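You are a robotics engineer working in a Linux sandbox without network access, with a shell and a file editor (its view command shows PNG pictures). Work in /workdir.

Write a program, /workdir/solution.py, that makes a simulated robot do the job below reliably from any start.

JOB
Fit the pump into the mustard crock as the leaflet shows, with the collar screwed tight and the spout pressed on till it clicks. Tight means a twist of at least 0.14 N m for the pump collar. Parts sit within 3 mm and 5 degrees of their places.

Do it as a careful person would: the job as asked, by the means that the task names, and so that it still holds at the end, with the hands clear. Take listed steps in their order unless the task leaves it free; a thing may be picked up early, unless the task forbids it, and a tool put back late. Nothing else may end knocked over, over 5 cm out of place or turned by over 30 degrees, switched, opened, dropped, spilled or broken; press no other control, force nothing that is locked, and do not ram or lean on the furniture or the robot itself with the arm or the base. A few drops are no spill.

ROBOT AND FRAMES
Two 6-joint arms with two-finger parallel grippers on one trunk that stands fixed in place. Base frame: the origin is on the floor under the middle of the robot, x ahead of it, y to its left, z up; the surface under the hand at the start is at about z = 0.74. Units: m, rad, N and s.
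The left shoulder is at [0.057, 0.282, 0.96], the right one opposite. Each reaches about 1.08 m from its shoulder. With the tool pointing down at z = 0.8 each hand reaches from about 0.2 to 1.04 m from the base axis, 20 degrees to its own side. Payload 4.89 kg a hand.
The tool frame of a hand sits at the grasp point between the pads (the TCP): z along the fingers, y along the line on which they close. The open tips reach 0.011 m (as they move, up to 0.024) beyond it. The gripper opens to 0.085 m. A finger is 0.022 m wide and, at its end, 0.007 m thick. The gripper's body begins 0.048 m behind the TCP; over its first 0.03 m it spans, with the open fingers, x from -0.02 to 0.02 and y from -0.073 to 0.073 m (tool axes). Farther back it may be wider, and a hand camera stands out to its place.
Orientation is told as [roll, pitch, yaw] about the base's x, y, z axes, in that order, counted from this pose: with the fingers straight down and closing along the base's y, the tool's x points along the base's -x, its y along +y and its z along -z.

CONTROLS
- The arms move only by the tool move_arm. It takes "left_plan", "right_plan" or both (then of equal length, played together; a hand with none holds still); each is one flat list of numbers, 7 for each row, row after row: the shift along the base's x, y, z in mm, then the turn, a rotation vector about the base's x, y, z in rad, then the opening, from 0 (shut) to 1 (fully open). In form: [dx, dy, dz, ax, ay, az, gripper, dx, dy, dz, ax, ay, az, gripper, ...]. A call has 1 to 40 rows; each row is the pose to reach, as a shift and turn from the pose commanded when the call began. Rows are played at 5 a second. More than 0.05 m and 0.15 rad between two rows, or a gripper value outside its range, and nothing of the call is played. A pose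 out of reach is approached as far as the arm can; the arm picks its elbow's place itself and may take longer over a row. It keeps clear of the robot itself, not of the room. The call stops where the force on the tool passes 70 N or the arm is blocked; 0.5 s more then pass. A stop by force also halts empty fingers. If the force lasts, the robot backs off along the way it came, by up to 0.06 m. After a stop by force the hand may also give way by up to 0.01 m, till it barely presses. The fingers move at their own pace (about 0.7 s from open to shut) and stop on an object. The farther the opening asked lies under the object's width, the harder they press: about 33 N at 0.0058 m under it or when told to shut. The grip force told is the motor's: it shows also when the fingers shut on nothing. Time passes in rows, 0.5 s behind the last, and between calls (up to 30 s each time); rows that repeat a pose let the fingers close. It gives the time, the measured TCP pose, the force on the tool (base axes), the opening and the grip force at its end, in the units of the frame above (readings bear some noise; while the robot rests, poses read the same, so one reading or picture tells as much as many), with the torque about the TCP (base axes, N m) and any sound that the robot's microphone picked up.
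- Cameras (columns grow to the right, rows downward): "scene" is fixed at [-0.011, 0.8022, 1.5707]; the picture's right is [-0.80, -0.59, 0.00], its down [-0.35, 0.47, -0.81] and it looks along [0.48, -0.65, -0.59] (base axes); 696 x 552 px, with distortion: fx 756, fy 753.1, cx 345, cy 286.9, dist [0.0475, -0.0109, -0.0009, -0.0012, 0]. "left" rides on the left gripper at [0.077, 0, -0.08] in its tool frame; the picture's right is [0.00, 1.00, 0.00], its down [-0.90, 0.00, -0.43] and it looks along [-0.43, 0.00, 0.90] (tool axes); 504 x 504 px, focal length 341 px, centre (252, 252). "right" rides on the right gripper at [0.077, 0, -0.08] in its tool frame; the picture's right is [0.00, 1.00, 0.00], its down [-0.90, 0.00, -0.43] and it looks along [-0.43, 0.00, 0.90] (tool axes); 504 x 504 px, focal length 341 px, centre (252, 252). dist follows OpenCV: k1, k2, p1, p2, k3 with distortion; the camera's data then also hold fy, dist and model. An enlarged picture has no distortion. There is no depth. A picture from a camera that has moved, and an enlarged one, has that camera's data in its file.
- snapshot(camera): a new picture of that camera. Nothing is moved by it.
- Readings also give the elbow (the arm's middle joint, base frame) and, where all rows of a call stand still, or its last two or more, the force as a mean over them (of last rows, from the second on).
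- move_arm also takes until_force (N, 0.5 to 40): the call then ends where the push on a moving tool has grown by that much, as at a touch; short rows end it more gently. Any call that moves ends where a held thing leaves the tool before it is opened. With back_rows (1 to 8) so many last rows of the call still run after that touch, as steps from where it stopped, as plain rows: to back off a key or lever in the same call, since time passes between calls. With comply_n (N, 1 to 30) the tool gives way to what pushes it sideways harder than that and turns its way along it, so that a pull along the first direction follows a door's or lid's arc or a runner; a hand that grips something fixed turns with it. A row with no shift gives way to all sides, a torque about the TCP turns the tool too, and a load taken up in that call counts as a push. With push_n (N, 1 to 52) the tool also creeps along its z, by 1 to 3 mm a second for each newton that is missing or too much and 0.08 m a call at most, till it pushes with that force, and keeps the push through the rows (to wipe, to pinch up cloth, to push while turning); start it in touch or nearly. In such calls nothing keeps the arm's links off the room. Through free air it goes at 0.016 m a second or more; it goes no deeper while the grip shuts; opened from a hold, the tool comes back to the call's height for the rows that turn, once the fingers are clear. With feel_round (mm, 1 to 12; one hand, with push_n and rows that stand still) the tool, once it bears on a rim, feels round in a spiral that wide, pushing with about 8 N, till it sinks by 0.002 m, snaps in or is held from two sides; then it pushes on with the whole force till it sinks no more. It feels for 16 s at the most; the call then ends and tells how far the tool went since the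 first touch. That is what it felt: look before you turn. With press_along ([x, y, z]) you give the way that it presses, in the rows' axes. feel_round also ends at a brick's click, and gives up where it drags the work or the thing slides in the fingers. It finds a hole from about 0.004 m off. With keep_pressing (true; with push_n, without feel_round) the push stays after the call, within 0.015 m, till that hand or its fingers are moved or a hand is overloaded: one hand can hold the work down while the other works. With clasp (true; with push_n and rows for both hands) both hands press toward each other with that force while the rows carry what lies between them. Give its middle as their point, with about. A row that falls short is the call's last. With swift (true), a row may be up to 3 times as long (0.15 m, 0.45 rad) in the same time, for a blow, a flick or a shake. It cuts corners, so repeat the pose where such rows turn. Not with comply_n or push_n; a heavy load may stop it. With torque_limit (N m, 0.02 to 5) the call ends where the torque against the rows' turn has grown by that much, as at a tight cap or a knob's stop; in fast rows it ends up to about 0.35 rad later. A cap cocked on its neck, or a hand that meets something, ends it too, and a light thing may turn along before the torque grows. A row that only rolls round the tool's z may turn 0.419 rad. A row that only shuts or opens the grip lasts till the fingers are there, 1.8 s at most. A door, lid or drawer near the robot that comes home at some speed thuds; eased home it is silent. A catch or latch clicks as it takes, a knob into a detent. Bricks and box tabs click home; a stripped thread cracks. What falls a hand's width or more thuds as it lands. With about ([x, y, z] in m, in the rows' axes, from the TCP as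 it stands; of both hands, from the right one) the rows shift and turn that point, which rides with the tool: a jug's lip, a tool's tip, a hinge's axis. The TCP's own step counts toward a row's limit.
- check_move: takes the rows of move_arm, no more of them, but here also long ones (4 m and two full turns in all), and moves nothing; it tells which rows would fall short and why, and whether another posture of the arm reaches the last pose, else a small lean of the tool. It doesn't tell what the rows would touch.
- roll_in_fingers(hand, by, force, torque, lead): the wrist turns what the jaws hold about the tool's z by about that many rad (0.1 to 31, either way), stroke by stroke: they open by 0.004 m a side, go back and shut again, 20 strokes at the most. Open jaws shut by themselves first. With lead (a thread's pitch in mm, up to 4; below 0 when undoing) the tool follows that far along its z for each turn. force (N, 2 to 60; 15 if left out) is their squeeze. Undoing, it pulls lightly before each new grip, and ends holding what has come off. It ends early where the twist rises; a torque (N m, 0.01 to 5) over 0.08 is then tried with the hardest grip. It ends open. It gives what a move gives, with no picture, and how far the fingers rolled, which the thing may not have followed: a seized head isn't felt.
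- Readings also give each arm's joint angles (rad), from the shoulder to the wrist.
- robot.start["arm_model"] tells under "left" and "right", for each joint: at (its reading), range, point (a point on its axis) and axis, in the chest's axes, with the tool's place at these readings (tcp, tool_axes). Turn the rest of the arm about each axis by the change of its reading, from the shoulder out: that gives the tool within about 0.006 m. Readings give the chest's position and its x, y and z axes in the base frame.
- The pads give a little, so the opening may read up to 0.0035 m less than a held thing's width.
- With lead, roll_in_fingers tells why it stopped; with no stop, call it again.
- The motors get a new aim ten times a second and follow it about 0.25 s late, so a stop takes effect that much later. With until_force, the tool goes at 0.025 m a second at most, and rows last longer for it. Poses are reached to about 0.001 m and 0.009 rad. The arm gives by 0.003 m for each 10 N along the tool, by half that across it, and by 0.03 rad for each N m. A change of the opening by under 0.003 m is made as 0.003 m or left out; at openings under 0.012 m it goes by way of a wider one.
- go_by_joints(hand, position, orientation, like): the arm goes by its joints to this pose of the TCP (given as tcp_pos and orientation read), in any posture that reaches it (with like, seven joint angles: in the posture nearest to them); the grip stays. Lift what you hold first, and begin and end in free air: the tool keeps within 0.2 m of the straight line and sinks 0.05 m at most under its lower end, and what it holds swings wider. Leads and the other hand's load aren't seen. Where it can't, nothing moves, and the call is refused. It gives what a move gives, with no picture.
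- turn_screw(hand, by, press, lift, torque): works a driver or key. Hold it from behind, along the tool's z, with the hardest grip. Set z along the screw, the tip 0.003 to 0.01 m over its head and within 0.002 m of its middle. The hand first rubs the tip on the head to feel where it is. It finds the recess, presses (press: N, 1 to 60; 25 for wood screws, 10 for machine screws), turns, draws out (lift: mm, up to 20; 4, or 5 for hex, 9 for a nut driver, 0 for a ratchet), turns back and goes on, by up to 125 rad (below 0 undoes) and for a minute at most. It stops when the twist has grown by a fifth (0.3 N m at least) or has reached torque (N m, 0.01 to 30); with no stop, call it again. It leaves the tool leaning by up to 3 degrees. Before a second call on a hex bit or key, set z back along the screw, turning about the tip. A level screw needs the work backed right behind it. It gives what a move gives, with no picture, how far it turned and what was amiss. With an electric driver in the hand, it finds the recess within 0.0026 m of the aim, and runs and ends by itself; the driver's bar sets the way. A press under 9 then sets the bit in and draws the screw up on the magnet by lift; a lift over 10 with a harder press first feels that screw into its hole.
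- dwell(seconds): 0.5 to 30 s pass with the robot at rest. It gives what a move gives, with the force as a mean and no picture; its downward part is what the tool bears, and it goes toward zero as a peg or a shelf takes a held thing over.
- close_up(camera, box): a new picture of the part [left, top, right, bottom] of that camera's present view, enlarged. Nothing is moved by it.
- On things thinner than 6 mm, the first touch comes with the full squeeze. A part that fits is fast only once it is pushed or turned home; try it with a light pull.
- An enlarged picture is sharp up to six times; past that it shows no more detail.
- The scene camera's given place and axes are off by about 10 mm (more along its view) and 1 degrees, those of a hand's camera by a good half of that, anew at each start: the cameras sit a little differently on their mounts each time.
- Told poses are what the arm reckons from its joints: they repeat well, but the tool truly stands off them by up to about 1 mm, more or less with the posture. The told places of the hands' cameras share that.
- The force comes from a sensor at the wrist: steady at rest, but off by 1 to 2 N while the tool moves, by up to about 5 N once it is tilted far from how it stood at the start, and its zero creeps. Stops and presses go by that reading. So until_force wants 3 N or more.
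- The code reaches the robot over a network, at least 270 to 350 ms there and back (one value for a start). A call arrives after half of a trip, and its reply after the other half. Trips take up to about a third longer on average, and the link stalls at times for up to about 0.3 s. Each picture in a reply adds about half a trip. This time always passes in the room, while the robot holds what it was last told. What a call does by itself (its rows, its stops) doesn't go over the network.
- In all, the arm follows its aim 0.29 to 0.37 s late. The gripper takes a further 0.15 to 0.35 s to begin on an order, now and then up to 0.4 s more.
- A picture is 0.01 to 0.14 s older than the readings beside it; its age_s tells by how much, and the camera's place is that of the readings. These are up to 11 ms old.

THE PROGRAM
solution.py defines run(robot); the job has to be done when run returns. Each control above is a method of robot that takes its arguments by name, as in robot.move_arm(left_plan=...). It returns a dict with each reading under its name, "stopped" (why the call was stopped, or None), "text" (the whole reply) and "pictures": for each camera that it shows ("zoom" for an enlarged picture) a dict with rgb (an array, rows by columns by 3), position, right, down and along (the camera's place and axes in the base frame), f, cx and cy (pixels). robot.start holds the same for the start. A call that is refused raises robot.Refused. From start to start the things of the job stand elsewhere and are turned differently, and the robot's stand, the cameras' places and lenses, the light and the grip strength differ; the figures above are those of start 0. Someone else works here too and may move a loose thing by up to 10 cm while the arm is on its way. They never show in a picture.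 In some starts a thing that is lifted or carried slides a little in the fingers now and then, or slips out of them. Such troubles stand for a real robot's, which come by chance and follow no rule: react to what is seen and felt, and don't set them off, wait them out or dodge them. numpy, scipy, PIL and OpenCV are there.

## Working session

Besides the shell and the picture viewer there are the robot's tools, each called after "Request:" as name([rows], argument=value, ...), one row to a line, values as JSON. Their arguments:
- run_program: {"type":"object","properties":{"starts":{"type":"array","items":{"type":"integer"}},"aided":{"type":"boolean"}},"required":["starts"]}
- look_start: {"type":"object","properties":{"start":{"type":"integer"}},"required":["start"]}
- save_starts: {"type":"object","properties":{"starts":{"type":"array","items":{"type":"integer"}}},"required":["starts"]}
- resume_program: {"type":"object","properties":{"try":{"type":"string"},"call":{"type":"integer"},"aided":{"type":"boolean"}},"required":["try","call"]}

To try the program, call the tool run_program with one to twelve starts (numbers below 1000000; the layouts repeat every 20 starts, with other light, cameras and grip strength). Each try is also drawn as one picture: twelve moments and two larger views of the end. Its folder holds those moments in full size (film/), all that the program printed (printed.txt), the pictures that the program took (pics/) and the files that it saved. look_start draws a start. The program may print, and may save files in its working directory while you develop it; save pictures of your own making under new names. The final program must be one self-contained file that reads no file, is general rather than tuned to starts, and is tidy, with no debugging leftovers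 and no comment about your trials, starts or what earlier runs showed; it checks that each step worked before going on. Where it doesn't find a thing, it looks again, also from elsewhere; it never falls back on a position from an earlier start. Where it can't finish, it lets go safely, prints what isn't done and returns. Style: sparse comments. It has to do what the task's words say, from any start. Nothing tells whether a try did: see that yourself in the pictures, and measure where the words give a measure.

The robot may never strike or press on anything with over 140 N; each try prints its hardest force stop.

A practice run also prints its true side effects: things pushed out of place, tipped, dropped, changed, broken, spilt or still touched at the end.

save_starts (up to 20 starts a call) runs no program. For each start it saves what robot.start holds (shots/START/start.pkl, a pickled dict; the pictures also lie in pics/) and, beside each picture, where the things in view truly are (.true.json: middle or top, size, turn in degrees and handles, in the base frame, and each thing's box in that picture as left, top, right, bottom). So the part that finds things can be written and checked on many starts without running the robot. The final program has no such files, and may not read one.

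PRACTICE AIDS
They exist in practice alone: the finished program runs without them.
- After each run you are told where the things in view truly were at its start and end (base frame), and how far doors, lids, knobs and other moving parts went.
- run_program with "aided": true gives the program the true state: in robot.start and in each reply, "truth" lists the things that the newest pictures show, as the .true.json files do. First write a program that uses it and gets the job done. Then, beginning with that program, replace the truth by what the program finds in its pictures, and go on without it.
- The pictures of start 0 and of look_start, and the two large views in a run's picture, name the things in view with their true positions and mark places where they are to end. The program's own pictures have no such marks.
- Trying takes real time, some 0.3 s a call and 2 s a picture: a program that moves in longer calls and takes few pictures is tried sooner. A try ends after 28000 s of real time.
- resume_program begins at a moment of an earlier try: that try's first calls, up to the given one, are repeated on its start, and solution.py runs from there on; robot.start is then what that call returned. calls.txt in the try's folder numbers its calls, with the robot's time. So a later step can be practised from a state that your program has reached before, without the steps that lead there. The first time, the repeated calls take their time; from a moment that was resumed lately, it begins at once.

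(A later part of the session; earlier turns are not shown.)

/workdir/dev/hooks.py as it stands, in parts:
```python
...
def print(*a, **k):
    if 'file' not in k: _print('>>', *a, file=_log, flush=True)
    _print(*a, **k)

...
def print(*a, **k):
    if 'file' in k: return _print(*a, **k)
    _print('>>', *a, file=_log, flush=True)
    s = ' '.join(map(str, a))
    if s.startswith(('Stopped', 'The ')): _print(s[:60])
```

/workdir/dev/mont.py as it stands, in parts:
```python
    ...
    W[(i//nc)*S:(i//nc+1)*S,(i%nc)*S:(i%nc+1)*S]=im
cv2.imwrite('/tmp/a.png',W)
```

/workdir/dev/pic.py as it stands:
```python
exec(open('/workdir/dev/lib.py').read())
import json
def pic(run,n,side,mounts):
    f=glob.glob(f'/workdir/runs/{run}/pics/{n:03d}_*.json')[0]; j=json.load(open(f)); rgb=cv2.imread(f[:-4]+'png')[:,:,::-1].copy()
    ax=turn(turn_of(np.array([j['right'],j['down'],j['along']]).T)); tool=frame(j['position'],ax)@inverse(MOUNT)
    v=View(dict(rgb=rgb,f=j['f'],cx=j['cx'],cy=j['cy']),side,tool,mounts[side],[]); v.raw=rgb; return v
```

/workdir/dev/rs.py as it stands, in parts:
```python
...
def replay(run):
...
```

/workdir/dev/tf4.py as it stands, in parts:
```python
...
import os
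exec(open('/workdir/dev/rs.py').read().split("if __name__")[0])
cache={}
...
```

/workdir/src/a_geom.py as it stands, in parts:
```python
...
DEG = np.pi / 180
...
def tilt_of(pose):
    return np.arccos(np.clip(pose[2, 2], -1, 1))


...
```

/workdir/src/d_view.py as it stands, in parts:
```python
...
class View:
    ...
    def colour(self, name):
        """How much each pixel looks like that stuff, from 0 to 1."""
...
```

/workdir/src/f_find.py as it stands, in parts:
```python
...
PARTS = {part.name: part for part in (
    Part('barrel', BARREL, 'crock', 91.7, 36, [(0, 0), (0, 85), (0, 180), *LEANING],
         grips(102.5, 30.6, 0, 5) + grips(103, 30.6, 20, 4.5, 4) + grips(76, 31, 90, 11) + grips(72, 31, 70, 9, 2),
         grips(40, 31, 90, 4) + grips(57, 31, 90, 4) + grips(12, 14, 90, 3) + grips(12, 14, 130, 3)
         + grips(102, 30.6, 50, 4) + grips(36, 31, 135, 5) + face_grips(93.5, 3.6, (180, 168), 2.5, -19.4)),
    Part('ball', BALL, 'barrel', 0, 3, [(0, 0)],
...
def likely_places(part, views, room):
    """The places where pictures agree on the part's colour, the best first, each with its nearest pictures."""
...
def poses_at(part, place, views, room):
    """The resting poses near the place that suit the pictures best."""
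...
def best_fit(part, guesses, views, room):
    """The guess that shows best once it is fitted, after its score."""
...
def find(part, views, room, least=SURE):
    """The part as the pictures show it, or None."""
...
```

```bash
cd /workdir; cat src/a_geom.py src/b_solids.py src/c_models.py src/d_view.py
```

```text
"""Fits the pump into the mustard crock: barrel, ball, plunger, collar, spout."""
import collections
import contextlib
import copy
import functools
import itertools

import cv2
import numpy as np
from scipy import ndimage
from scipy.spatial.transform import Rotation

MM = 0.001
DEG = np.pi / 180
UP = np.array([0.0, 0.0, 1.0])
FINGERS_DOWN = np.diag([-1.0, 1.0, -1.0])
FULL_GAP = 0.085
TABLE_Z = 0.74
MOST_ROWS = 40
PICTURE, FOCAL = 504, 341
WRIST_RADIUS = 0.075
SIDES = {'left': 1, 'right': -1}
CAMERA_AT = np.array([0.077, 0.0, -0.08])
CAMERA_TILT = 25.47 * DEG


class Mishap(Exception):
    """A step went wrong in a way that another go may mend."""


class GiveUp(Exception):
    """A step cannot be finished."""


# ---------------------------------------------------------------- poses

def turn(vector):
    return Rotation.from_rotvec(vector).as_matrix()


def turn_of(matrix):
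    return Rotation.from_matrix(matrix).as_rotvec()


def yawed(angle):
    return turn(UP * angle)


def unit(vector):
    return vector / (np.linalg.norm(vector, axis=-1, keepdims=True) + 1e-12)


def wrapped(angle):
    return (angle + np.pi) % (2 * np.pi) - np.pi


def heading(vector):
    return np.arctan2(vector[1], vector[0])


def swing(start, end):
    """Rotation vector of the shortest turn from one direction to another."""
    axis = np.cross(start, end)
    angle = np.arctan2(np.linalg.norm(axis), start @ end)
    if np.linalg.norm(axis) < 1e-9:
        axis = np.cross(start, [0.6, 0.8, 0.01])
    return unit(axis) * angle


def frame(position=(0, 0, 0), axes=np.eye(3)):
    pose = np.eye(4)
    pose[:3, :3], pose[:3, 3] = axes, position
    return pose


def inverse(pose):
    return frame(-pose[:3, :3].T @ pose[:3, 3], pose[:3, :3].T)


def placed(pose, points):
    return np.asarray(points) @ pose[:3, :3].T + pose[:3, 3]


def shifted(pose, shift):
    return frame(pose[:3, 3] + shift, pose[:3, :3])


def twisted(pose, twist, pivot):
    """The pose shifted by twist[:3] and turned by twist[3:] about the pivot."""
    spin = turn(twist[3:])
    return frame(pivot + spin @ (pose[:3, 3] - pivot) + twist[:3], spin @ pose[:3, :3])


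def tilt_of(pose):
    return np.arccos(np.clip(pose[2, 2], -1, 1))


def tool_axes(yaw, pitch=0.0):
    return yawed(yaw) @ turn([0, pitch, 0]) @ FINGERS_DOWN


MOUNT = frame(CAMERA_AT, turn([0, -CAMERA_TILT, 0]) @ yawed(np.pi / 2))


def viewpoint(target, distance, azimuth, elevation):
    """The tool pose from which the hand's camera looks straight at the target (angles in degrees)."""
    axes = tool_axes(azimuth * DEG, (elevation - 90) * DEG + CAMERA_TILT)
    return frame(target - axes @ (distance * MOUNT[:3, 2] + CAMERA_AT), axes)


# ---------------------------------------------------------------- solids

class Lathe:
    """A turned solid. The profile runs from bottom to top in mm: (r, z), with a third
    entry where the corner shows as a line."""

    def __init__(self, profile, colour=None, place=np.eye(4)):
        self.colour, self.place = colour, place
        self.r, self.z = np.array([corner[:2] for corner in profile], float).T * MM
        self.dr, self.dz = np.diff(self.r), np.diff(self.z)
        self.length = np.hypot(self.dr, self.dz)
        self.normal = np.c_[self.dz, -self.dr] / self.length[:, None]
        steps = np.clip(self.r / 9, 1.5 * MM, 4 * MM)
        counts = np.ceil(2 * np.pi * self.r / steps).astype(int)[1:-1]
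        self.ring = np.repeat(np.arange(1, len(profile) - 1), counts)
        self.ring_angle = np.concatenate([(np.arange(n) + 0.5) * 2 * np.pi / n for n in counts])
        self.marked = np.array([len(corner) > 2 for corner in profile])[self.ring]
        counts = np.where(self.dz > 0, self.length // steps[1:], 0).astype(int)
        self.flank = np.repeat(np.arange(len(counts)), counts)
        self.flank_at = np.concatenate([(np.arange(n) + 0.5) / max(n, 1) for n in counts])
        area = np.cumsum((self.r[1:] + self.r[:-1]) * self.length)
        count = int(np.pi * area[-1] / (2.5 * steps.max()) ** 2) + 8
        spot = np.interp((np.arange(count) + 0.5) / count * area[-1], np.r_[0, area], np.arange(len(profile)))
        face, angle = spot.astype(int), np.arange(count) * 2.39996
        self.skin = placed(place, self.on_face(face, spot - face, angle))

    @staticmethod
    def spun(r, z, angle):
        return np.stack([r * np.cos(angle), r * np.sin(angle), z], -1)

    def on_face(self, face, part, angle):
        return self.spun(self.r[face] + part * self.dr[face], self.z[face] + part * self.dz[face], angle)

    def edges(self, eye):
        """Points, tangents and outward normals of the lines seen from eye, and which are outline."""
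        eye = placed(inverse(self.place), eye)
        points = self.spun(self.r[self.ring], self.z[self.ring], self.ring_angle)
        normals = [self.spun(*self.normal[self.ring - k].T, self.ring_angle) for k in (0, 1)]
        facing = [np.sum(normal * (eye - points), 1) > 0 for normal in normals]
        outline = facing[0] != facing[1]
        keep = outline | (self.marked & facing[0])
        tangents = self.spun(1.0, 0 * self.ring_angle, self.ring_angle + np.pi / 2)
        found = [(points[keep], tangents[keep], unit(sum(normals))[keep], outline[keep])]
        face = self.flank
        cosine = (self.r[face] + (eye[2] - self.z[face]) * self.dr[face] / self.dz[face]) / (np.hypot(*eye[:2]) + 1e-9)
        keep = np.abs(cosine) < 0.98
        face = face[keep]
        for side in (1, -1):
            angle = heading(eye) + side * np.arccos(cosine[keep])
            found.append((self.on_face(face, self.flank_at[keep], angle),
                          unit(self.spun(self.dr[face], self.dz[face], angle)),
                          self.spun(*self.normal[face].T, angle), np.ones(len(face), bool)))
        points, tangents, normals, outline = (np.concatenate(column) for column in zip(*found))
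        axes = self.place[:3, :3].T
        return placed(self.place, points), tangents @ axes, normals @ axes, outline

    def hides(self, points, eye):
        back = inverse(self.place)
        start = placed(back, points)
        ray = placed(back, eye) - start
        rise = np.where(np.abs(ray[:, 2:]) < 1e-4, 1e-4, ray[:, 2:])
        t0, t1 = (self.z[:-1] - start[:, 2:]) / rise, self.dz / rise
        x0, y0 = start[:, :1] + t0 * ray[:, :1], start[:, 1:2] + t0 * ray[:, 1:2]
        x1, y1 = t1 * ray[:, :1], t1 * ray[:, 1:2]
        a = x1 * x1 + y1 * y1 - self.dr ** 2 + 1e-18
        b = x0 * x1 + y0 * y1 - self.r[:-1] * self.dr
        square = b * b - a * (x0 * x0 + y0 * y0 - self.r[:-1] ** 2)
        hit = np.zeros(len(start), bool)
        for side in (1, -1):
            s = (side * np.sqrt(np.abs(square)) - b) / a
            t = t0 + s * t1
            hit |= ((square > 0) & (s >= 0) & (s <= 1) & (t > 0) & (t < 1)).any(1)
        return hit

    def distance(self, points):
        """Distance to the solid, taken as a stack of filled cylinders."""
        local = placed(inverse(self.place), points)
        wall = self.dz > 0
        out = np.hypot(local[:, :1], local[:, 1:2]) - np.maximum(self.r[:-1], self.r[1:])[wall]
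        over = np.abs(local[:, 2:] - (self.z[:-1] + self.dz / 2)[wall]) - self.dz[wall] / 2
        return (np.hypot(out.clip(0), over.clip(0)) + np.maximum(out, over).clip(None, 0)).min(1)


class Box:
    """A block given by its spans in mm; lines are the (start, end) pairs that are fitted to pictures."""

    colour = None

    def __init__(self, x, y, z, lines=(), place=np.eye(4)):
        spans = np.sort(np.array([x, y, z], float), 1) * MM
        self.place = place @ frame(spans.mean(1))
        self.half = np.ptp(spans, axis=1) / 2
        ticks = [np.linspace(-half, half, min(int(half / (4 * MM)) + 2, 12)) for half in self.half]
        grid = np.stack(np.meshgrid(*ticks), -1).reshape(-1, 3)
        self.skin = placed(self.place, grid[(np.abs(grid) > self.half - 1e-6).any(1)])
        self.lines = [placed(place, np.array(line) * MM) for line in lines]

    def edges(self, eye):
        found = [(np.zeros((0, 3)), np.zeros((0, 3)))]
        for start, end in self.lines:
            count = int(np.linalg.norm(end - start) / (5 * MM))
            found.append((np.linspace(start, end, count), np.tile(unit(end - start), (count, 1))))
        points, tangents = (np.concatenate(column) for column in zip(*found))
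        normals = np.cross(tangents, self.place[:3, 2])
        far = np.sum(normals * (eye - points), 1) < 0
        return points[far], tangents[far], normals[far], far[far]

    def hides(self, points, eye):
        back = inverse(self.place)
        start = placed(back, points)
        ray = placed(back, eye) - start + 1e-12
        low, high = (-self.half - start) / ray, (self.half - start) / ray
        before_lens = 1 - 0.025 / np.linalg.norm(ray, axis=1)
        return np.minimum(low, high).max(1).clip(0) < np.minimum(np.maximum(low, high).min(1), before_lens)

    def distance(self, points):
        out = np.abs(placed(inverse(self.place), points)) - self.half
        return np.linalg.norm(out.clip(0), axis=1) + out.max(1).clip(None, 0)


class Shape:
    def __init__(self, *solids):
        self.solids = solids
        self.skin = np.concatenate([solid.skin for solid in solids])
        self.middle = (self.skin.min(0) + self.skin.max(0)) / 2
        self.radius = np.linalg.norm(self.skin - self.middle, axis=1).max() + 3 * MM


class Body:
    """A shape at a pose in the base frame."""

    def __init__(self, shape, pose):
        self.shape, self.pose = shape, pose
        self.middle = placed(pose, shape.middle)

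    def skin(self):
        return placed(self.pose, self.shape.skin)

    def hides(self, points, eye):
        hidden = np.zeros(len(points), bool)
        near = np.linalg.norm(np.cross(unit(points - eye), self.middle - eye), axis=1) < self.shape.radius
        if near.any():
            back = inverse(self.pose)
            points, eye = placed(back, points[near]), placed(back, eye)
            hidden[near] = np.any([solid.hides(points, eye) for solid in self.shape.solids], 0)
        return hidden

    def distance(self, points, cap=0.05):
        points = points[np.linalg.norm(points - self.middle, axis=1) < self.shape.radius + cap]
        if not len(points):
            return cap
        points = placed(inverse(self.pose), points)
        return min(cap, *(solid.distance(points).min() for solid in self.shape.solids))

    def edges(self, eye, others=()):
        """Points, tangents, normals and outline flags of the lines that nothing hides from eye."""
        local = placed(inverse(self.pose), eye)
        points, tangents, normals, outline = (
            np.concatenate(column) for column in zip(*(solid.edges(local) for solid in self.shape.solids)))
        axes = self.pose[:3, :3].T
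        points, tangents, normals = placed(self.pose, points), tangents @ axes, normals @ axes
        keep = self.shows(points + 0.15 * MM * normals, eye, others)
        return points[keep], tangents[keep], normals[keep], outline[keep]

    def shows(self, points, eye, others):
        return ~np.any([body.hides(points, eye) for body in (self, *others)], 0)


def tube(start, end, radius, colour):
    start, end = np.array(start, float), np.array(end, float)
    length = np.linalg.norm(end - start)
    place = frame(start * MM, turn(swing(UP, unit(end - start))))
    return Lathe([(0, 0), (radius, 0), (radius, length), (0, length)], colour, place)


def tip_reach(gap):
    """How far the finger tips reach beyond the TCP at this opening."""
    return np.sqrt(0.05715 ** 2 - (gap / 2 - 0.0049) ** 2) - 0.033


@functools.lru_cache(None)
def hand_shape(gap):
    half, tip = gap / 2 / MM, tip_reach(gap) / MM
    boxes = [Box((-20, 20), (-42, 42), (-100, -49)), Box((-57, -31), (-15, 15), (-123, -83)),
             Box((62, 98), (-14, 14), (-118, -83)), Lathe([(0, -210), (39, -210), (39, -100), (0, -100)])]
    for side in (1, -1):
        boxes += [Box((-11, 11), (side * half, side * (half + 7)), (tip - 38, tip)),
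                  Box((-9, 9), (side * (half + 7), side * (half + 14)), (tip - 40, tip - 6)),
                  Box((-19, 19), (side * half, side * (half + 33)), (tip - 62, tip - 38)),
                  Box((-19, 19), (side * half / 2, side * (63 + half * 0.3)), (-96, tip - 62))]
    return Shape(*boxes)


def board_shape():
    corners = np.array([(120, -270), (120, 270), (-120, 270), (-120, -270)], float)
    lines = []
    for start, end in zip(corners, np.roll(corners, -1, 0)):
        inset = 25 * unit(end - start)
        lines.append(([*(start + inset), -1], [*(end - inset), -1]))
    return Shape(Box((-120, 120), (-270, 270), (-12, -1), lines))


# The board's origin is the middle of its top, with x toward the leaflet behind it.
BOARD_THICKNESS = 12 * MM
BOARD_COLOUR = np.array([0.61, 0.825, 1.0])
CUP_SEAT = np.array([-60, 140, 7]) * MM
BOARD = board_shape()
STANDS = Shape(Box((24, 76), (124, 176), (0, 50)), Box((-43, 3), (197, 243), (0, 14)))
CUP = Shape(Lathe([(0, 0), (9.5, 0), (9.5, 9), (0, 9)], place=frame(CUP_SEAT * (1, 1, 0))))

# The leaflet's origin is the middle of its foot. Till it is measured, all the room behind the board is kept for it.
LEAFLET_THICKNESS = 3 * MM
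LEAFLET_FACE = frame(axes=turn([0, -63 * DEG, 0]))
LEAFLET_RIM = [(297, 210, 0), (0, 210, 0), (0, -210, 0), (297, -210, 0)]
LEAFLET = Shape(Box((0, 297), (-210, 210), (-175, 0), zip(LEAFLET_RIM, LEAFLET_RIM[1:]), LEAFLET_FACE))
LEAFLET_ROOM = Shape(Box((0, 305), (-340, 340), (-200, 0), place=shifted(LEAFLET_FACE, (0.127, 0, -BOARD_THICKNESS))))

# Each part's origin is the middle of its foot; the spout's nozzle points along its x.
LINE = True
CROCK = Shape(Lathe([(0, 0), (70, 0), (75.1, 5.2), (75, 78, LINE), (74.6, 80.6), (73.8, 83.4), (72.4, 86.5),
                     (70.5, 89), (66, 91.8), (60, 93.8), (45, 97), (20.5, 100), (20.5, 101.5), (21.7, 103),
                     (21.6, 113.4), (21, 115, LINE), (17.7, 115, LINE), (16.1, 113, LINE), (16.1, 95), (0, 95)]))
BARREL = Shape(Lathe([(0, 0), (5.5, 0), (7, 1.4), (7, 20), (15.55, 28), (15.55, 91.7), (21.4, 91.7), (21.4, 95.3),
                      (15.3, 95.3), (15.3, 106.6), (14.7, 107.2), (13.1, 107.1, LINE), (13.1, 52), (0, 52)], 'white'))
BALL = Shape(Lathe([(8 * np.sin(a), 8 - 8 * np.cos(a)) for a in np.linspace(0, np.pi, 13)], 'steel'))
PLUNGER = Shape(Lathe([(0, 0), (11, 0), (12, 1), (12, 10.6), (11, 12), (0, 12)], 'black'),
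                Lathe([(0, 11), (6, 11), (6, 90.4), (4.6, 92, LINE), (0, 92)]))
COLLAR = Shape(Lathe([(0, 16), (22.5, 16), (22.5, 0, LINE), (27.8, 0), (27.8, 17.5), (26, 20), (20.1, 20),
                      (20.1, 33), (18, 35, LINE), (6.75, 35, LINE), (6.75, 20), (0, 20)], 'black'))
SPOUT = Shape(Lathe([(0, 14), (6.2, 14), (6.2, 2), (8, 0, LINE), (16.1, 0), (16.1, 25), (18.5, 25), (18.5, 28.2),
                     (17.1, 30, LINE), (0, 30)], 'yellow'),
              tube((14, 0, 19), (52, 0, 19), 4.1, 'yellow'), tube((51, 0, 19.5), (62.2, 0, 9.8), 4.1, 'yellow'))


# ---------------------------------------------------------------- pictures

class View:
    """A hand camera's picture with the camera's pose (x right, y down, z along)."""

    def __init__(self, picture, side, tool, mount, hands):
        self.side, self.tool, self.hands = side, tool, hands
        self.pose = tool @ mount
        self.f, self.centre = picture['f'], np.array([picture['cx'], picture['cy']]) - 0.5
        self.rgb = cv2.GaussianBlur(picture['rgb'].astype(np.float32), (0, 0), 0.8)
        self.size = np.array(self.rgb.shape[1::-1])
        self.layers = {}

    @property
    def eye(self):
        return self.pose[:3, 3]

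    def project(self, points):
        local = (points - self.eye) @ self.pose[:3, :3]
        return local[..., :2] / local[..., 2:].clip(0.005) * self.f + self.centre

    def inside(self, pixels, margin=3):
        return ((pixels > margin) & (pixels < self.size - 1 - margin)).all(-1)

    def on_plane(self, pixels, height):
        rays = np.c_[(pixels - self.centre) / self.f, np.ones(len(pixels))] @ self.pose[:3, :3].T
        return self.eye + rays * (height - self.eye[2]) / rays[:, 2:].clip(None, -1e-3)

    def pixel_size(self, point):
        return max((point - self.eye) @ self.pose[:3, 2], 0.02) / self.f

    def lines(self, body, others=()):
        """The body's visible line points, their pixels, outward image normals and outline flags."""
        points, tangents, normals, outline = body.edges(self.eye, (*self.hands, *others))
        pixels = self.project(points)
        along = unit(self.project(points + 1e-4 * tangents) - pixels)
        across = np.c_[along[:, 1], -along[:, 0]]
        across[np.sum(across * (self.project(points + 1e-4 * normals) - pixels), 1) < 0] *= -1
        keep = self.inside(pixels)
        return points[keep], pixels[keep], across[keep], outline[keep]

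    def blue(self):
        if 'blue' not in self.layers:
            red, _, blue = cv2.split(self.rgb)
            self.layers['blue'] = ((blue - red) / (blue + red + 20) / 0.3 + 0.5).clip(0, 1)
        return self.layers['blue']

    def colour(self, name):
        """How much each pixel looks like that stuff, from 0 to 1."""
        if name not in self.layers:
            red, green, blue = cv2.split(np.log(self.rgb + 4))
            light = np.log(self.rgb.mean(2) + 4)
            light -= np.percentile(light, 75)
            if name == 'white':
                found = ramp(red - blue, -0.3, -0.1) * ramp(red - blue, 0.6, 0.35) * ramp(light, -1.1, -0.6)
            elif name == 'black':
                found = ramp(light, -0.4, -0.9) * ramp(red - blue, 0.8, 0.5) * ramp(red - blue, -0.55, -0.3)
            elif name == 'yellow':
                found = ramp(green - blue - 1.7 * (red - green), 0.15, 0.5) * ramp(red - blue, 0.2, 0.5)
            else:
                grey = ramp(red - blue, -0.25, -0.1) * ramp(red - blue, 0.55, 0.35)
                found = grey * ramp(self.sparkle(light), 0.012, 0.05)
            self.layers[name] = found.astype(np.float32)
        return self.layers[name]

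    def sparkle(self, light):
        """Contrast in all directions at once, as the room's mirror image in the ball has it."""
        scale = 1.1 * MM / self.pixel_size(self.on_plane(self.size[None] / 2, TABLE_Z + 0.03)[0])
        scale = float(np.clip(scale, 1, 12))
        dy, dx = np.gradient(cv2.GaussianBlur(np.exp(light.clip(None, 0.5)), (0, 0), 0.5 * scale) * scale)
        xx, yy, xy = (cv2.GaussianBlur(product, (0, 0), 2.5 * scale) for product in (dx * dx, dy * dy, dx * dy))
        return np.sqrt(((xx + yy) / 2 - np.hypot((xx - yy) / 2, xy)).clip(0))

    def free_of(self, bodies):
        """Mask of the pixels that neither the bodies nor the hands cover."""
        free = np.ones(PICTURE // 4 * PICTURE // 4, bool)
        for body in (*bodies, *self.hands):
            if body not in self.layers:
                pixels = np.argwhere(np.ones((PICTURE // 4,) * 2))[:, ::-1] * 4 + 1.5
                self.layers[body] = body.hides(self.on_plane(pixels, TABLE_Z), self.eye)
            free &= ~self.layers[body]
        free = cv2.erode(free.reshape(PICTURE // 4, -1).astype(np.float32), np.ones((2, 2)))
        return cv2.resize(free, (PICTURE, PICTURE))

    def grain(self, blur):
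        """Thin edges as a field of doubled normal angles; broad streaks cancel out."""
        if blur not in self.layers:
            level = cv2.GaussianBlur(self.rgb.mean(2), (0, 0), 2)[..., None] + 40
            image = self.rgb @ CONTRAST
            dx, dy = (cv2.Sobel(image, cv2.CV_32F, *order) / 4 / level for order in ((1, 0), (0, 1)))
            power = np.sum(dx * dx + dy * dy, 2, keepdims=True)
            field = np.dstack([np.sum(dx * dx - dy * dy, 2), np.sum(2 * dx * dy, 2)]) / (power + 0.15 ** 2)
            field = cv2.GaussianBlur(field, (0, 0), blur) - cv2.GaussianBlur(field, (0, 0), 3 * blur + 3)
            self.layers[blur] = field * np.hypot(1, blur / 1.5)
        return self.layers[blur]

    def edge_offsets(self, pixels, across, reach, bluer=0):
        """Distance to the best edge across each line point, and the edge's weight (0: none).
        With bluer (1 or -1) only edges count that have the board's blue outside or inside."""
        steps = np.arange(-np.ceil(reach) - 1.5, np.ceil(reach) + 1.6, 0.5)
        along = np.c_[-across[:, 1], across[:, 0]]
        grid = pixels[:, None] + across[:, None] * steps[:, None]
        image = self.blue() if bluer else self.rgb
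        profile = sum(sampled(image, (grid + k * along[:, None]).clip(0, PICTURE - 1)) for k in (-1.5, 0, 1.5)) / 3
        change = profile[:, 2:] - profile[:, :-2]
        if bluer:
            strength = (0.3 * bluer * change).clip(0) * (profile.max(1, keepdims=True) > 0.6)
        else:
            strength = np.linalg.norm(change @ CONTRAST, axis=2) / (profile.mean((1, 2))[:, None] + 40)
        left, middle, right = strength[:, :-2], strength[:, 1:-1], strength[:, 2:]
        weight = ((middle >= left) & (middle > right)) * middle ** 2 / (middle ** 2 + 0.03 ** 2)
        best = np.argmax(weight * middle ** 0.3 * np.exp(-(steps[2:-2] / reach) ** 2), 1)
        left, middle, right, weight = (a[np.arange(len(best)), best] for a in (left, middle, right, weight))
        fine = (0.25 * (left - right) / np.minimum(left - 2 * middle + right, -1e-9)).clip(-0.25, 0.25)
        return steps[2:-2][best] + fine, weight


# Brightness and two colour differences; colour counts more, as shadows and wood grain have little.
CONTRAST = np.array([[1 / 3, 1 / 3, 1 / 3], [0.7, 0, -0.7], [-0.7, 1.4, -0.7]], np.float32).T


def ramp(value, zero, one):
    return ((value - zero) / (one - zero)).clip(0, 1)


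def sampled(image, pixels):
    """The image at a two-dimensional array of pixels; zero outside of it."""
    return cv2.remap(image, pixels.astype(np.float32), None, cv2.INTER_LINEAR)


def doubled(across):
    return np.c_[across[:, 0] ** 2 - across[:, 1] ** 2, 2 * across[:, 0] * across[:, 1]]


def edge_equations(view, body, others, reach, by_blue=False):
    """For each line point: its place, the way in which a shift moves it across its line in the
    picture, the offset (m) of the edge found there, a robust weight, and whether it is outline."""
    points, pixels, across, outline = view.lines(body, others)
    if len(points) < 4:
        return np.zeros((0, 3)), np.zeros((0, 3)), np.zeros(0), np.zeros(0), np.zeros(0)
    scale = view.pixel_size(body.middle)
    reach = float(np.clip(reach / scale, 1.5, 40))
    offset, weight = view.edge_offsets(pixels, across, reach, by_blue * (-1 if body.shape is BOARD else 1))
    depth = (points - view.eye) @ view.pose[:3, 2]
    slope = np.c_[across * view.f, -np.sum(across * (pixels - view.centre), 1)] / depth[:, None]
    weight = weight / (1 + (2.5 * offset / reach) ** 2)
    return points, scale * slope @ view.pose[:3, :3].T, scale * offset, weight, outline


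def twist_rows(points, slope, pivot):
    return np.c_[slope, np.cross(points - pivot, slope)]
```

```bash
cd /workdir; cat src/e_fit.py src/k_chain.py src/m_arms.py src/n_room.py src/o_survey.py
```

```text
# ---------------------------------------------------------------- fitting shapes to pictures

VIEW_SLACK = np.array([0.3 * MM] * 3 + [0.03 * DEG] * 3)
MOUNT_SLACK = np.array([8 * MM] * 3 + [0.8 * DEG] * 3)
JOINT_SLACK = np.array([2, 2, 0.5, 0, 0, 0]) * MM
SWELL = 0.15 * MM
SURE = 0.55


def adjust(views, bodies, slacks, reaches, others=(), mounts=None, by_blue=False, joined=0):
    """Lays the bodies' lines on the pictures' edges. A slack tells how far a body may be from its
    given pose (shift, then turn); the first bodies, as many as are joined, may also shift as one.
    Each view's pose gives a little, and with mounts, so do those."""
    sides = sorted(mounts or ())
    slack = np.concatenate([*slacks, *[VIEW_SLACK] * len(views), *[MOUNT_SLACK] * len(sides)])
    spread = np.diag(slack ** 2)
    spread[:6 * joined, :6 * joined] += np.tile(np.diag(JOINT_SLACK ** 2), (joined, joined))
    prior = np.linalg.inv(spread)
    state = np.zeros(len(slack))
    blocks = state.reshape(-1, 6)
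    bases = [view.tool @ mounts[view.side] if sides else view.pose for view in views]
    for view, base in zip(views, bases):
        view.pose = base
    for reach in reaches:
        matrix, vector = prior.copy(), -prior @ state
        for v, view in enumerate(views):
            for b, body in enumerate(bodies):
                around = [other for other in (*bodies, *others) if other is not body]
                points, slope, offset, weight, outline = edge_equations(view, body, around, reach * MM, by_blue)
                rows = np.zeros((len(points), len(blocks), 6))
                rows[:, b] = twist_rows(points, slope, body.middle)
                camera = -twist_rows(placed(inverse(view.pose), points), slope @ view.pose[:3, :3], 0)
                rows[:, len(bodies) + v] = camera
                if sides:
                    rows[:, sides.index(view.side) - len(sides)] = camera
                rows = rows.reshape(len(points), len(slack))
                weight = weight / np.hypot(0.25 * MM, 0.6 * view.pixel_size(body.middle)) ** 2
                # An outline may look a little swollen all round; that says nothing about its distance.
                swell = weight * outline
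                weighted = rows.T * weight - np.outer(swell @ rows, swell) / (swell.sum() + SWELL ** -2)
                matrix += weighted @ rows
                vector += weighted @ offset
        step = np.linalg.solve(matrix, vector)
        state += step
        bodies = [Body(body.shape, twisted(body.pose, twist, body.middle))
                  for body, twist in zip(bodies, step.reshape(-1, 6))]
        for v, view in enumerate(views):
            shared = blocks[sides.index(view.side) - len(sides)] if sides else np.zeros(6)
            view.pose = bases[v] @ motion(shared) @ motion(blocks[len(bodies) + v])
    for side in sides:
        mounts[side] = mounts[side] @ motion(blocks[sides.index(side) - len(sides)])
    return bodies


def motion(twist):
    return frame(twist[:3], turn(twist[3:]))


def edge_share(views, body, others):
    """The share of the body's visible lines that lie on edges in the pictures."""
    found = total = 0
    for view in views:
        _, pixels, across, _ = view.lines(body, others)
        if len(pixels) >= 4:
            reach = 1.2 + 0.5 * MM / view.pixel_size(body.middle)
            offset, weight = view.edge_offsets(pixels, across, 2 * reach)
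            found, total = found + np.sum(weight * (np.abs(offset) < reach)), total + len(pixels)
    return found / (total + 5)


def colour_share(views, colour, points, others):
    """How well each of a two-dimensional array of points has the colour in the pictures that show it."""
    found = total = 0
    for view in views:
        free = view.free_of(others)
        both = sampled(np.dstack([free * view.colour(colour), free]), view.project(points))
        found, total = found + both[..., 0], total + both[..., 1]
    return found / (total + 0.3)


def fitted(views, body, slack, reaches, others):
    """Fits one body and leaves the views' poses as they are."""
    return adjust([copy.copy(view) for view in views], [body], [slack], reaches, others)[0]


def best_shift(views, body, shifts, others):
    """Of the shifted bodies, the one whose lines run best along edges, after its score."""
    score, count = np.zeros(len(shifts)), 5
    for view in views:
        points, _, across, _ = view.lines(body, others)
        if len(points):
            grain = view.grain(max(1.5, round(1.2 * MM / view.pixel_size(body.middle))))
            score += np.sum(sampled(grain, view.project(points + shifts[:, None])) * doubled(across), (1, 2))
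            count += len(points)
    return score.max() / count, Body(body.shape, shifted(body.pose, shifts[score.argmax()]))


# ---------------------------------------------------------------- arms

class Chain:
    """Kinematics of one arm, for trying out paths before they are run."""

    def __init__(self, model, chest):
        self.live = [i for i, axis in enumerate(model['axis']) if any(axis)]
        self.zero = np.array(model['at'])[self.live]
        self.limits = np.array(model['range'])[self.live]
        self.points = placed(chest, np.array(model['point'])[self.live])
        self.axes = unit(np.array(model['axis'])[self.live] @ chest[:3, :3].T)
        self.tool = chest @ frame(model['tcp'], turn(turn_of(np.array(model['tool_axes']).T)))

    def forward(self, joints):
        spins = turn(self.axes * (joints - self.zero)[:, None])
        pose, points, axes = np.eye(4), [], []
        for spin, point, axis in zip(spins, self.points, self.axes):
            points.append(placed(pose, point))
            axes.append(pose[:3, :3] @ axis)
            pose = pose @ frame(point - spin @ point, spin)
        return pose @ self.tool, np.array(points), np.array(axes)

    def follow(self, poses, joints):
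        """Joint angles and wrist points along the poses; None if the arm can't follow."""
        wrists = []
        for goal in poses:
            before = joints
            for _ in range(8):
                pose, points, axes = self.forward(joints)
                error = np.r_[goal[:3, 3] - pose[:3, 3], turn_of(goal[:3, :3] @ pose[:3, :3].T)]
                if np.abs(error).max() < 0.002:
                    break
                jacobian = np.vstack([np.cross(axes, pose[:3, 3] - points).T, axes.T])
                joints = joints + np.linalg.solve(jacobian.T @ jacobian + 1e-5 * np.eye(6), jacobian.T @ error)
            else:
                return None
            room = np.minimum(joints - self.limits[:, 0], self.limits[:, 1] - joints)
            straight = abs(np.sin(joints[4])) < 0.25 or joints[2] < 0.3
            if room.min() < 0.06 or straight or np.abs(joints - before).max() > 0.6:
                return None
            wrists.append(points[3:])
        return joints, np.array(wrists)


def between(start, end, step=0.04, turn_step=0.13, extra_turns=0):
    """Poses on the straight line to end; the roll about the tool's z may go the long way round."""
    shift = end[:3, 3] - start[:3, 3]
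    lean = swing(start[:3, 2], end[:3, 2])
    rest = (turn(lean) @ start[:3, :3]).T @ end[:3, :3]
    roll = heading(rest[:, 0]) + 2 * np.pi * extra_turns
    count = int(max(np.linalg.norm(shift) / step, np.hypot(np.linalg.norm(lean), roll) / turn_step)) + 1
    return [frame(start[:3, 3] + shift * s, turn(lean * s) @ start[:3, :3] @ yawed(roll * s))
            for s in np.arange(1, count + 1) / count]


def gently(poses):
    return [pose for pair in zip(poses, poses[1:]) for pose in between(*pair, 0.012, 0.07)]


def rows_of(start, poses, opening):
    rows, last = [], np.zeros(3)
    for pose in poses:
        vector = turn_of(pose[:3, :3] @ start[:3, :3].T)
        last = min((vector + k * 2 * np.pi * unit(vector) for k in (0, -1, 1)),
                   key=lambda option: np.linalg.norm(option - last))
        rows += [*(pose[:3, 3] - start[:3, 3]) / MM, *last, opening]
    return [float(value) for value in rows]


class Arms:
    """The robot's calls, with the newest readings."""

    def __init__(self, robot):
        self.robot, self.reading = robot, robot.start
        chest = frame(robot.start['chest position'], np.array(robot.start['chest axes']).T)
        self.chains = {side: Chain(robot.start['arm_model'][side], chest) for side in SIDES}
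        self.sounds = ''
        self.mounts = dict.fromkeys(SIDES, MOUNT)
        self.gains = dict.fromkeys(SIDES, 1.0)
        self.openings = {side: self.gap(side) for side in SIDES}

    def call(self, name, **arguments):
        try:
            reply = getattr(self.robot, name)(**arguments)
        except self.robot.Refused as refusal:
            raise Mishap(refusal) from refusal
        self.reading = {**self.reading, **reply}
        self.sounds += str(reply.get('heard') or '')
        return reply

    def tool(self, side):
        axes = Rotation.from_euler('xyz', self.reading[side + '_orientation']).as_matrix()
        return frame(self.reading[side + '_tcp_pos'], axes @ FINGERS_DOWN)

    def gap(self, side):
        return float(np.clip(self.reading[side + '_finger_gap'], 0, FULL_GAP))

    def joints(self, side):
        return np.array(self.reading[side + '_joint angles'])[self.chains[side].live]

    def hand(self, side):
        return Body(hand_shape(round(self.gap(side), 3)), self.tool(side))

    def play(self, side, poses, opening=None, **options):
        """Runs the tool through the poses; tells why it stopped early, if it did."""
        if opening is not None:
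            self.openings[side] = opening
        start = self.tool(side)
        for row in range(0, len(poses), MOST_ROWS):
            batch = poses[row:row + MOST_ROWS]
            plan = rows_of(start, batch, min(self.openings[side] / FULL_GAP, 1))
            stopped = self.call('move_arm', **{side + '_plan': plan}, **options)['stopped']
            if stopped:
                return stopped
            start = batch[-1]
        return None

    def travel(self, side, poses, opening=None):
        self.play(side, poses + poses[-1:], opening)
        return np.linalg.norm(self.tool(side)[:3, 3] - poses[-1][:3, 3]) < 0.01

    def line(self, side, goal, step=0.03, **options):
        return self.play(side, between(self.tool(side), goal, step), **options)

    def jaws(self, side, opening):
        self.play(side, [self.tool(side)] * 3, opening)

    def in_reach(self, side, poses):
        stride = len(poses) // (MOST_ROWS - 1) + 1
        plan = rows_of(self.tool(side), poses[stride - 1::stride] + poses[-1:], min(self.openings[side] / FULL_GAP, 1))
        try:
            return 'fall short' not in self.robot.check_move(**{side + '_plan': plan})['text']
        except self.robot.Refused:
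            return False

    def look(self, side, points=None):
        """A picture from the hand's camera, enlarged round the points if there are any."""
        if points is None:
            picture = self.call('snapshot', camera=side)['pictures'][side]
        else:
            local = placed(inverse(self.tool(side) @ self.mounts[side]), points)
            pixels = (local[:, :2] / local[:, 2:].clip(0.02) * FOCAL + PICTURE / 2).clip(0, PICTURE)
            half = int(np.clip(np.ptp(pixels, axis=0).max() / 2 + 12, PICTURE / 10, PICTURE / 2))
            middle = ((pixels.min(0) + pixels.max(0)) / 2).clip(half, PICTURE - half).astype(int)
            box = [int(edge) for edge in (*middle - half, *middle + half)]
            picture = self.call('close_up', camera=side, box=box)['pictures']['zoom']
        picture = {**picture, 'rgb': picture['rgb'] * self.gains[side]}
        return View(picture, side, self.tool(side), self.mounts[side], [self.hand(each) for each in SIDES])


# ---------------------------------------------------------------- getting about

class Room:
    """What is known to stand on the table, and ways round it."""

    def __init__(self, arms):
        self.arms = arms
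        self.things = {}
        self.false_sightings = []
        self.table_z = TABLE_Z

    def set_board(self, pose):
        for name, shape in (('board', BOARD), ('stands', STANDS), ('cup', CUP), ('leaflet', LEAFLET_ROOM)):
            self.things[name] = Body(shape, pose)

    def level_at(self, point, part):
        """The height of what the part would stand on there."""
        x, y, _ = placed(inverse(self.things['board'].pose), point)
        if part.shape is BALL and np.hypot(x - CUP_SEAT[0], y - CUP_SEAT[1]) < 8 * MM:
            return self.table_z + BOARD_THICKNESS + CUP_SEAT[2]
        return self.table_z + BOARD_THICKNESS * (abs(x) < 0.12 and abs(y) < 0.27)

    def levels_near(self, place, part):
        """The heights that the part may lie at; on a stand it may have sunk into the hole a little."""
        levels = {self.level_at(place + shift, part) for shift in square_grid(0.02, 0.02)}
        stands = self.things['stands'].skin()
        stands = stands[np.linalg.norm((stands - place)[:, :2], axis=1) < 0.8 * part.shape.radius]
        return levels | {stands[:, 2].max() - sunk for sunk in (0, 0.01) if len(stands)}

    def bodies(self, *without):
        return [body for name, body in self.things.items() if name not in without]

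    def blockers(self, *without):
        return self.bodies('leaflet', 'board', 'cup', *without)

    def clearance(self, points, poses, *without):
        """The least distance to the room of tool-frame points carried through the poses."""
        points = np.concatenate([placed(pose, points) for pose in poses])
        return min(points[:, 2].min() - self.table_z, *(body.distance(points) for body in self.bodies(*without)), 1)

    def follows(self, side, poses, joints):
        """The joints at the end of the poses, if the arm gets there with its wrist clear."""
        result = self.arms.chains[side].follow(poses, joints)
        if result is None:
            return None
        wrists = result[1].reshape(-1, 3)
        gaps = [wrists[:, 2].min() - self.table_z, *(body.distance(wrists, 0.1) for body in self.bodies())]
        return result[0] if min(gaps) > WRIST_RADIUS else None

    def routes(self, side, start, goal, joints, points, *without):
        """Ways from start to goal that keep the points clear, each with the joints at its end."""
        margin = min(0.02, self.clearance(points, [start, goal], *without) - 2 * MM)
        lowest = max(start[2, 3], goal[2, 3])
        for height in (None, *(max(lowest, self.table_z + rise) for rise in (0.2, 0.28, 0.36))):
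            stops = [start, goal]
            if height:
                stops[1:1] = [shifted(pose, UP * (height - pose[2, 3])) for pose in stops]
            for extra_turns in (0, 1, -1):
                poses = [pose for k, pair in enumerate(zip(stops, stops[1:]))
                         for pose in between(*pair, extra_turns=extra_turns * (2 * k + 2 == len(stops)))]
                if margin > 0 and self.clearance(points, poses, *without) >= margin:
                    end = self.follows(side, poses, joints)
                    if end is not None:
                        yield poses, end
                elif not extra_turns:
                    break

    def go(self, side, goal, opening=FULL_GAP):
        """Takes the empty hand to the goal; False if there is no way."""
        points = hand_shape(round(opening, 3)).skin
        if self.clearance(points, [self.arms.tool(side)]) < 3 * MM:
            self.arms.line(side, backed(self.arms.tool(side)), 0.005, until_force=8)
        for poses, _ in self.routes(side, self.arms.tool(side), goal, self.arms.joints(side), points):
            if self.arms.in_reach(side, poses):
                return self.arms.travel(side, poses, opening)
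        return False

    def park(self, side):
        spot = np.array([0.45, 0.42 * SIDES[side], self.table_z + 0.36])
        if np.linalg.norm(self.arms.tool(side)[:3, 3] - spot) > 0.01:
            any(self.go(side, frame(spot, tool_axes(yaw))) for yaw in (0, -SIDES[side], SIDES[side]))

    def visit(self, side, goal, opening=FULL_GAP):
        self.park(other(side))
        return self.go(side, goal, opening)

    def views(self, side, aims, points=None):
        """Pictures from those of the (target, distance, azimuth, elevation) that the hand gets to."""
        self.park(other(side))
        return [self.arms.look(side, points) for aim in aims if self.go(side, viewpoint(*aim))]

    def views_round(self, spot, distance=0.33, points=None):
        """Pictures of a spot from all round, taken by the hand on its side of the board."""
        side = 'left' if spot[1] > self.things['board'].pose[1, 3] else 'right'
        ways = ((0, 85), (-80, 50), (-150, 65), (50, 60))
        return self.views(side, [(spot, distance, azimuth * SIDES[side], up) for azimuth, up in ways], points)


def other(side):
    return 'right' if side == 'left' else 'left'


# ---------------------------------------------------------------- the first look round

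def board_in(views):
    """The board's pose from the blue in the pictures; None unless all of it shows."""
    points = []
    for view in views:
        count, labels, stats, _ = cv2.connectedComponentsWithStats(
            cv2.erode((view.blue() > 0.65).astype(np.uint8), np.ones((5, 5), np.uint8)))
        for label in range(1, count):
            if stats[label, cv2.CC_STAT_AREA] > 1500:
                pixels = np.argwhere(labels == label)[::5, ::-1]
                points.append(view.on_plane(pixels, TABLE_Z + BOARD_THICKNESS)[:, :2])
    if not points:
        return None
    middle, size, angle = cv2.minAreaRect(np.concatenate(points).astype(np.float32))
    if np.abs(np.sort(size) - (0.24, 0.54)).max() > 0.06:
        return None
    yaw = wrapped(2 * (angle + 90 * (size[0] > size[1])) * DEG) / 2
    return frame((*middle, TABLE_Z + BOARD_THICKNESS), yawed(yaw))


def colour_gains(views):
    """The gains that even out a camera's colour cast, told by the board's blue. They are applied to the views."""
    blue = np.concatenate([[BOARD_COLOUR], *(view.rgb[view.blue() > 0.65][::9] for view in views)])
    gains = BOARD_COLOUR / np.median(blue, 0)
    gains /= gains.mean()
    for view in views:
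        view.rgb *= gains
        view.layers.clear()
    return gains


def leaflet_in(views, room):
    """The leaflet, where the pictures are white just inside its rim and not just outside; or None."""
    rim = np.array([(0, y, 0) for y in range(-200, 201, 20)]
                   + [(x, y, 0) for x in range(20, 101, 20) for y in (-210, 210)])
    inward = np.c_[rim[:, 0] == 0, -np.sign(rim[:, 1]) * (rim[:, 0] > 0), rim[:, 2]]
    inside, outside = (placed(LEAFLET_FACE, (rim + step * inward) * MM).clip((-1, -1, 0)) for step in (5, -7))
    grid = [(x, y, -BOARD_THICKNESS) for x in np.arange(0.13, 0.21, 0.003) for y in np.arange(-0.18, 0.18, 0.006)]
    board, found = room.things['board'].pose, []
    feet = placed(board, grid)
    for yaw in np.arange(-12, 13) * DEG:
        axes = board[:3, :3] @ yawed(yaw)
        white = [colour_share(views, 'white', feet[:, None] + points @ axes.T, room.blockers()).mean(1)
                 for points in (inside, outside)]
        found.append(max(zip(white[0] - white[1], (frame(foot, axes) for foot in feet)), key=first))
    contrast, pose = max(found, key=first)
    if contrast < 0.4:
        return None
    slack = np.array([0.004, 0.004, 1e-5, 1e-5, 1e-5, DEG])
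    pose = fitted(views, Body(LEAFLET, pose), slack, (5, 4, 3, 2), room.bodies('leaflet')).pose
    return Body(LEAFLET, pose @ frame((-LEAFLET_THICKNESS, 0, 0)))


def survey(room):
    """Finds the board, the crock and the leaflet, and how each camera sits on its hand. Returns the pictures."""
    arms, views = room.arms, []
    for ahead, aside in ((0.57, 0.17), (0.57, 0.36), (0.7, 0.05), (0.45, 0.2)):
        for side, sign in SIDES.items():
            views += room.views(side, [((ahead, aside * sign, TABLE_Z), 0.44, 0, 90)])
        board = board_in(views)
        if board is not None:
            break
    else:
        raise GiveUp('the board was not found')
    room.set_board(board)
    room.things['crock'] = Body(CROCK, board)
    for side in reversed(SIDES):
        sign = SIDES[side]
        flank, middle = placed(board, [(-0.03, 0.18 * sign, 0.01), (-0.02, 0.03 * sign, 0.06)])
        views += room.views(side, [(flank, 0.38, -80 * sign, 55), (middle, 0.32, -80 * sign, 40),
                                   (middle, 0.3, -150 * sign, 65), (middle, 0.3, 0, 90),
                                   (middle, 0.3, 70 * sign, 65), ((flank + middle) / 2, 0.34, 0, 48)])
        arms.gains[side] = colour_gains([view for view in views if view.side == side])
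    slack = np.array([0.02, 0.02, 0.005, 1e-5, 1e-5, 0.05])
    bodies, stands = [room.things['crock'], room.things['board']], [room.things['stands']]
    bodies = adjust(views, bodies, [slack] * 2, (30, 25, 20, 12, 8, 5, 4), stands, arms.mounts, by_blue=True)
    stands = [Body(STANDS, bodies[1].pose)]
    crock, board = adjust(views, bodies, [slack] * 2, (3, 2.5, 2, 2, 1.5, 1.5), stands, arms.mounts)
    room.set_board(frame((*board.pose[:2, 3], crock.pose[2, 3]), board.pose[:3, :3]))
    room.things['crock'] = crock
    room.table_z = crock.pose[2, 3] - BOARD_THICKNESS
    room.things['leaflet'] = leaflet_in(views, room) or room.things['leaflet']
    return views
```

```bash
cd /workdir; head -30 runs/040_start629/printed.txt | cut -c1-220; cat dev/rs.py
```

```text
Stopped: ENOUGH. Not done: fit the collar, screw the collar 
# replays the survey of runs from their pictures: rs.py part|all run...
exec(open('/workdir/dev/pic.py').read())
import re
LOGS=[];_m=match
def match(part,body,views,room):
    m=_m(part,body,views,room); LOGS.append((m,body,views)); return m
def replay(run):
    fs=[f for f in sorted(glob.glob(f'/workdir/runs/{run}/pics/*.json')) if not f.split('/')[-1].startswith('000')]
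    fs=list(itertools.takewhile(lambda f:'zoom' not in f,fs))
    class A: mounts=dict.fromkeys(SIDES,MOUNT); gains={}
    room=Room(A); todo=[(int(f.split('/')[-1][:3]),f.split('_')[-1][:-5]) for f in fs]
    def views(side,aims,points=None):
        out=[]
        while todo and todo[0][1]==side and len(out)<len(aims):
            v=pic(run,*todo.pop(0),A.mounts); o=other(side)
            v.hands=[Body(OPEN,v.tool),Body(OPEN,frame((0.45,0.42*SIDES[o],1.1),FINGERS_DOWN))]; out.append(v)
        return out
    room.views=views
    return survey(room),room
if __name__=='__main__':
  for run in sys.argv[2:]:
    run=run.rstrip('/').split('/')[-1]; V,room=replay(run); o=run; t0=time.time()
    for n in ('barrel','spout','collar','plunger','ball'):
        LOGS.clear(); b=find(PARTS[n],V,room)
        if b is None: o+=f' | {n} NONE'; continue
        room.things[n]=b; wrong=[l for l in LOGS if np.linalg.norm(l[1].middle-b.middle)>0.03]
        o+=f" | {n[:3]} {max(l[0] for l in LOGS if l[1] is b):.2f}/{max([l[0] for l in wrong],default=0):.2f}"
        if n==sys.argv[1]:
            for l in LOGS: print(f'   {l[0]:.2f}',l[1].middle*1000,len(l[2]))
            sheet([draw(v,[b],size=240,crop=0.04,gamma=0.7) for v in [l for l in LOGS if l[1] is b][0][2]],6)
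    print(o,(room.things['ball'].middle-room.things['board'].middle)*1000 if 'ball' in room.things else '',f'{time.time()-t0:.0f}s',flush=True)
```

```bash
cd /workdir; OMP_NUM_THREADS=1 python3 dev/rs.py plunger runs/040_start629; ls runs/040_start629; grep -n -i "plunger" runs/040_start629/*.txt | head -20 | cut -c1-250
```

```text
040_start629 | bar 0.91/0.00 | spo 0.89/0.68 | col 0.87/0.33 | plunger NONE | bal 0.77/0.00 [-60.22 139.79  21.37] 12s
calls.txt
film
film.png
find04.pkl
find05.pkl
find06.pkl
find07.pkl
find08.pkl
find09.pkl
find10.pkl
find11.pkl
find12.pkl
find13.pkl
find14.pkl
log.txt
o000.jpg
o001.jpg
o002.jpg
o003.jpg
o004.jpg
o005.jpg
o006.jpg
o007.jpg
o008.jpg
o009.jpg
o010.jpg
o011.jpg
o012.jpg
o013.jpg
o014.jpg
o015.jpg
o016.jpg
o017.jpg
o018.jpg
o019.jpg
o020.jpg
o021.jpg
o022.jpg
o023.jpg
o024.jpg
o025.jpg
o026.jpg
o027.jpg
o028.jpg
o029.jpg
o030.jpg
o031.jpg
o032.jpg
o033.jpg
pics
printed.txt
solution.py
runs/040_start629/log.txt:4:found plunger err [-264.6  104.5  -35.9] tilt 66.2/0
runs/040_start629/log.txt:35:plan plunger left w12 open 32 pick lean 11 x [-0.6 -0.7  0.2] z [-0.1 -0.1 -1. ] place lean 55 0.5s
runs/040_start629/log.txt:36:  glance o19 plunger m0.24 e0.12 err [-271.1   98.4  -35.9] tilt 66.2/0
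runs/040_start629/log.txt:38:>> plunger: it is not where it was
runs/040_start629/log.txt:39:  measure o20 seat plunger 2 m0.28 moved [-2.9 -2.9 30. ] 2 off [-3.6 -2.7 30. ] err [109.7  74.5 105.3] tilt 1.5/0 | guide [-0.6  1.   0.7]  e0.69
runs/040_start629/log.txt:43:located plunger None err [ 0.3 -0.2 -0.1] tilt 0.0/0 [478.3 -41.2 797.9]
runs/040_start629/log.txt:44:plan plunger right w12 open 32 pick lean 0 x [-1.  0.  0.] z [ 0.  0. -1.] place lean 0 0.9s
runs/040_start629/log.txt:45:  glance o22 plunger m0.89 e0.86 err [-0.1 -0.2 -0.1] tilt 0.1/0
runs/040_start629/log.txt:46:  glance o23 plunger m0.88 e0.87 err [ 0.5  0.  -0. ] tilt 0.1/0
runs/040_start629/log.txt:48:>> DROPPED plunger from [477.8 -40.7 893.6]
runs/040_start629/log.txt:49:>> plunger: it slipped out of the fingers
runs/040_start629/log.txt:50:  measure o24 seat plunger 2 m0.24 moved [-2.5  2.3 -0.5] 3 off [-1.6  2.  -0.5] err [114.6  77.6  74.8] tilt 3.1/0 | guide [-0.6  0.4  0.7]  e0.74
runs/040_start629/log.txt:54:located plunger None err [ 0.   0.4 -0.1] tilt 0.0/0 [478.  -41.6 797.9]
runs/040_start629/log.txt:55:plan plunger right w12 open 32 pick lean 0 x [-1.  0.  0.] z [ 0.  0. -1.] place lean 0 0.9s
runs/040_start629/log.txt:56:  glance o26 plunger m0.87 e0.83 err [-0.2  0.5 -0.1] tilt 0.1/0
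runs/040_start629/log.txt:57:  glance o27 plunger m0.88 e0.88 err [ 0.2  0.3 -0.1] tilt 0.0/0
runs/040_start629/log.txt:59:  measure o28 held plunger 2 m0.94 moved [ 1.   0.2 -0.2] 0 off [ 1.4  0.2 44.9] err [-0.4  0.6  0.2] tilt 0.3/0 | guide [-0.5  0.3  0.7]  e0.84
runs/040_start629/log.txt:60:  measure o30 held plunger 2 m0.91 moved [-0.1 -0.1 -0. ] 0 off [-0.6  0.2  7.4] err [-0.3  0.4 -0.3] tilt 0.2/0 | guide [-0.7  0.3  0.7]  e0.83
runs/040_start629/log.txt:62:  measure o32 seat plunger 2 m0.84 moved [-0.9  0.5  0.1] 0 off [-0.4  0.   0.1] err [-0.4  0.8  0.4] tilt 0.2/0 | guide [-0.1  0.8  0.7]  e0.70
runs/040_start629/log.txt:63:== plunger None at 666 s
```

```bash
cd /workdir; cat > /tmp/t3.py <<'E'
exec(open('/workdir/dev/rs.py').read().split("if __name__")[0])
V,room=replay('040_start629')
for n in ('barrel','spout','collar'):
    room.things[n]=find(PARTS[n],V,room); print(n,room.things[n].middle*1000)
part=PARTS['plunger']
print(room.things['crock'].middle)
for place,near in itertools.islice(likely_places(part,V,room),8):
    s,b=best_fit(part,poses_at(part,place,near,room),near,room)
    print(place*1000,len(near),round(s,2),b.middle*1000,tilt_of(b.pose)/DEG)
ims=[]
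for v in V:
    im=np.clip(v.rgb,0,255).astype(np.uint8).copy(); m=v.colour('black')
    im[m>0.5]=(255,0,0); ims.append(cv2.resize(im,(336,336)))
while len(ims)%5: ims.append(ims[0]*0)
cv2.imwrite('/tmp/a.png',np.vstack([np.hstack(ims[i:i+5]) for i in range(0,len(ims),5)])[...,::-1])
E
OMP_NUM_THREADS=1 python3 /tmp/t3.py
```

```text
barrel [675.5  277.33 806.54]
spout [ 443.29 -177.25  754.66]
collar [ 687.56 -164.88  770.44]
[0.59 0.03 0.81]
[159.52 -12.12   0.  ] 2 0.43 [109.61  15.08 761.35] 110.36925315987946
[167.69  71.86   0.  ] 2 0.4 [195.95  44.44 762.26] 69.73336696605355
[163.61  31.87   0.  ] 2 0.33 [198.53  53.65 769.15] 58.88869804435869
[183.63  39.83   0.  ] 2 0.63 [214.24  63.93 763.93] 66.1609166671305
[479.46 -40.8    0.  ] 6 0.92 [477.43 -41.16 798.94] 0.0
[635.75  98.87   0.  ] 4 0.73 [607.87  67.19 785.19] 46.17423134757252
[ 687.14 -189.24    0.  ] 6 0.51 [ 694.93 -140.69  782.21] 72.94641766593108
[639.88 158.86   0.  ] 6 0.42 [620.54 164.48 799.86] 10.584043770228591
```

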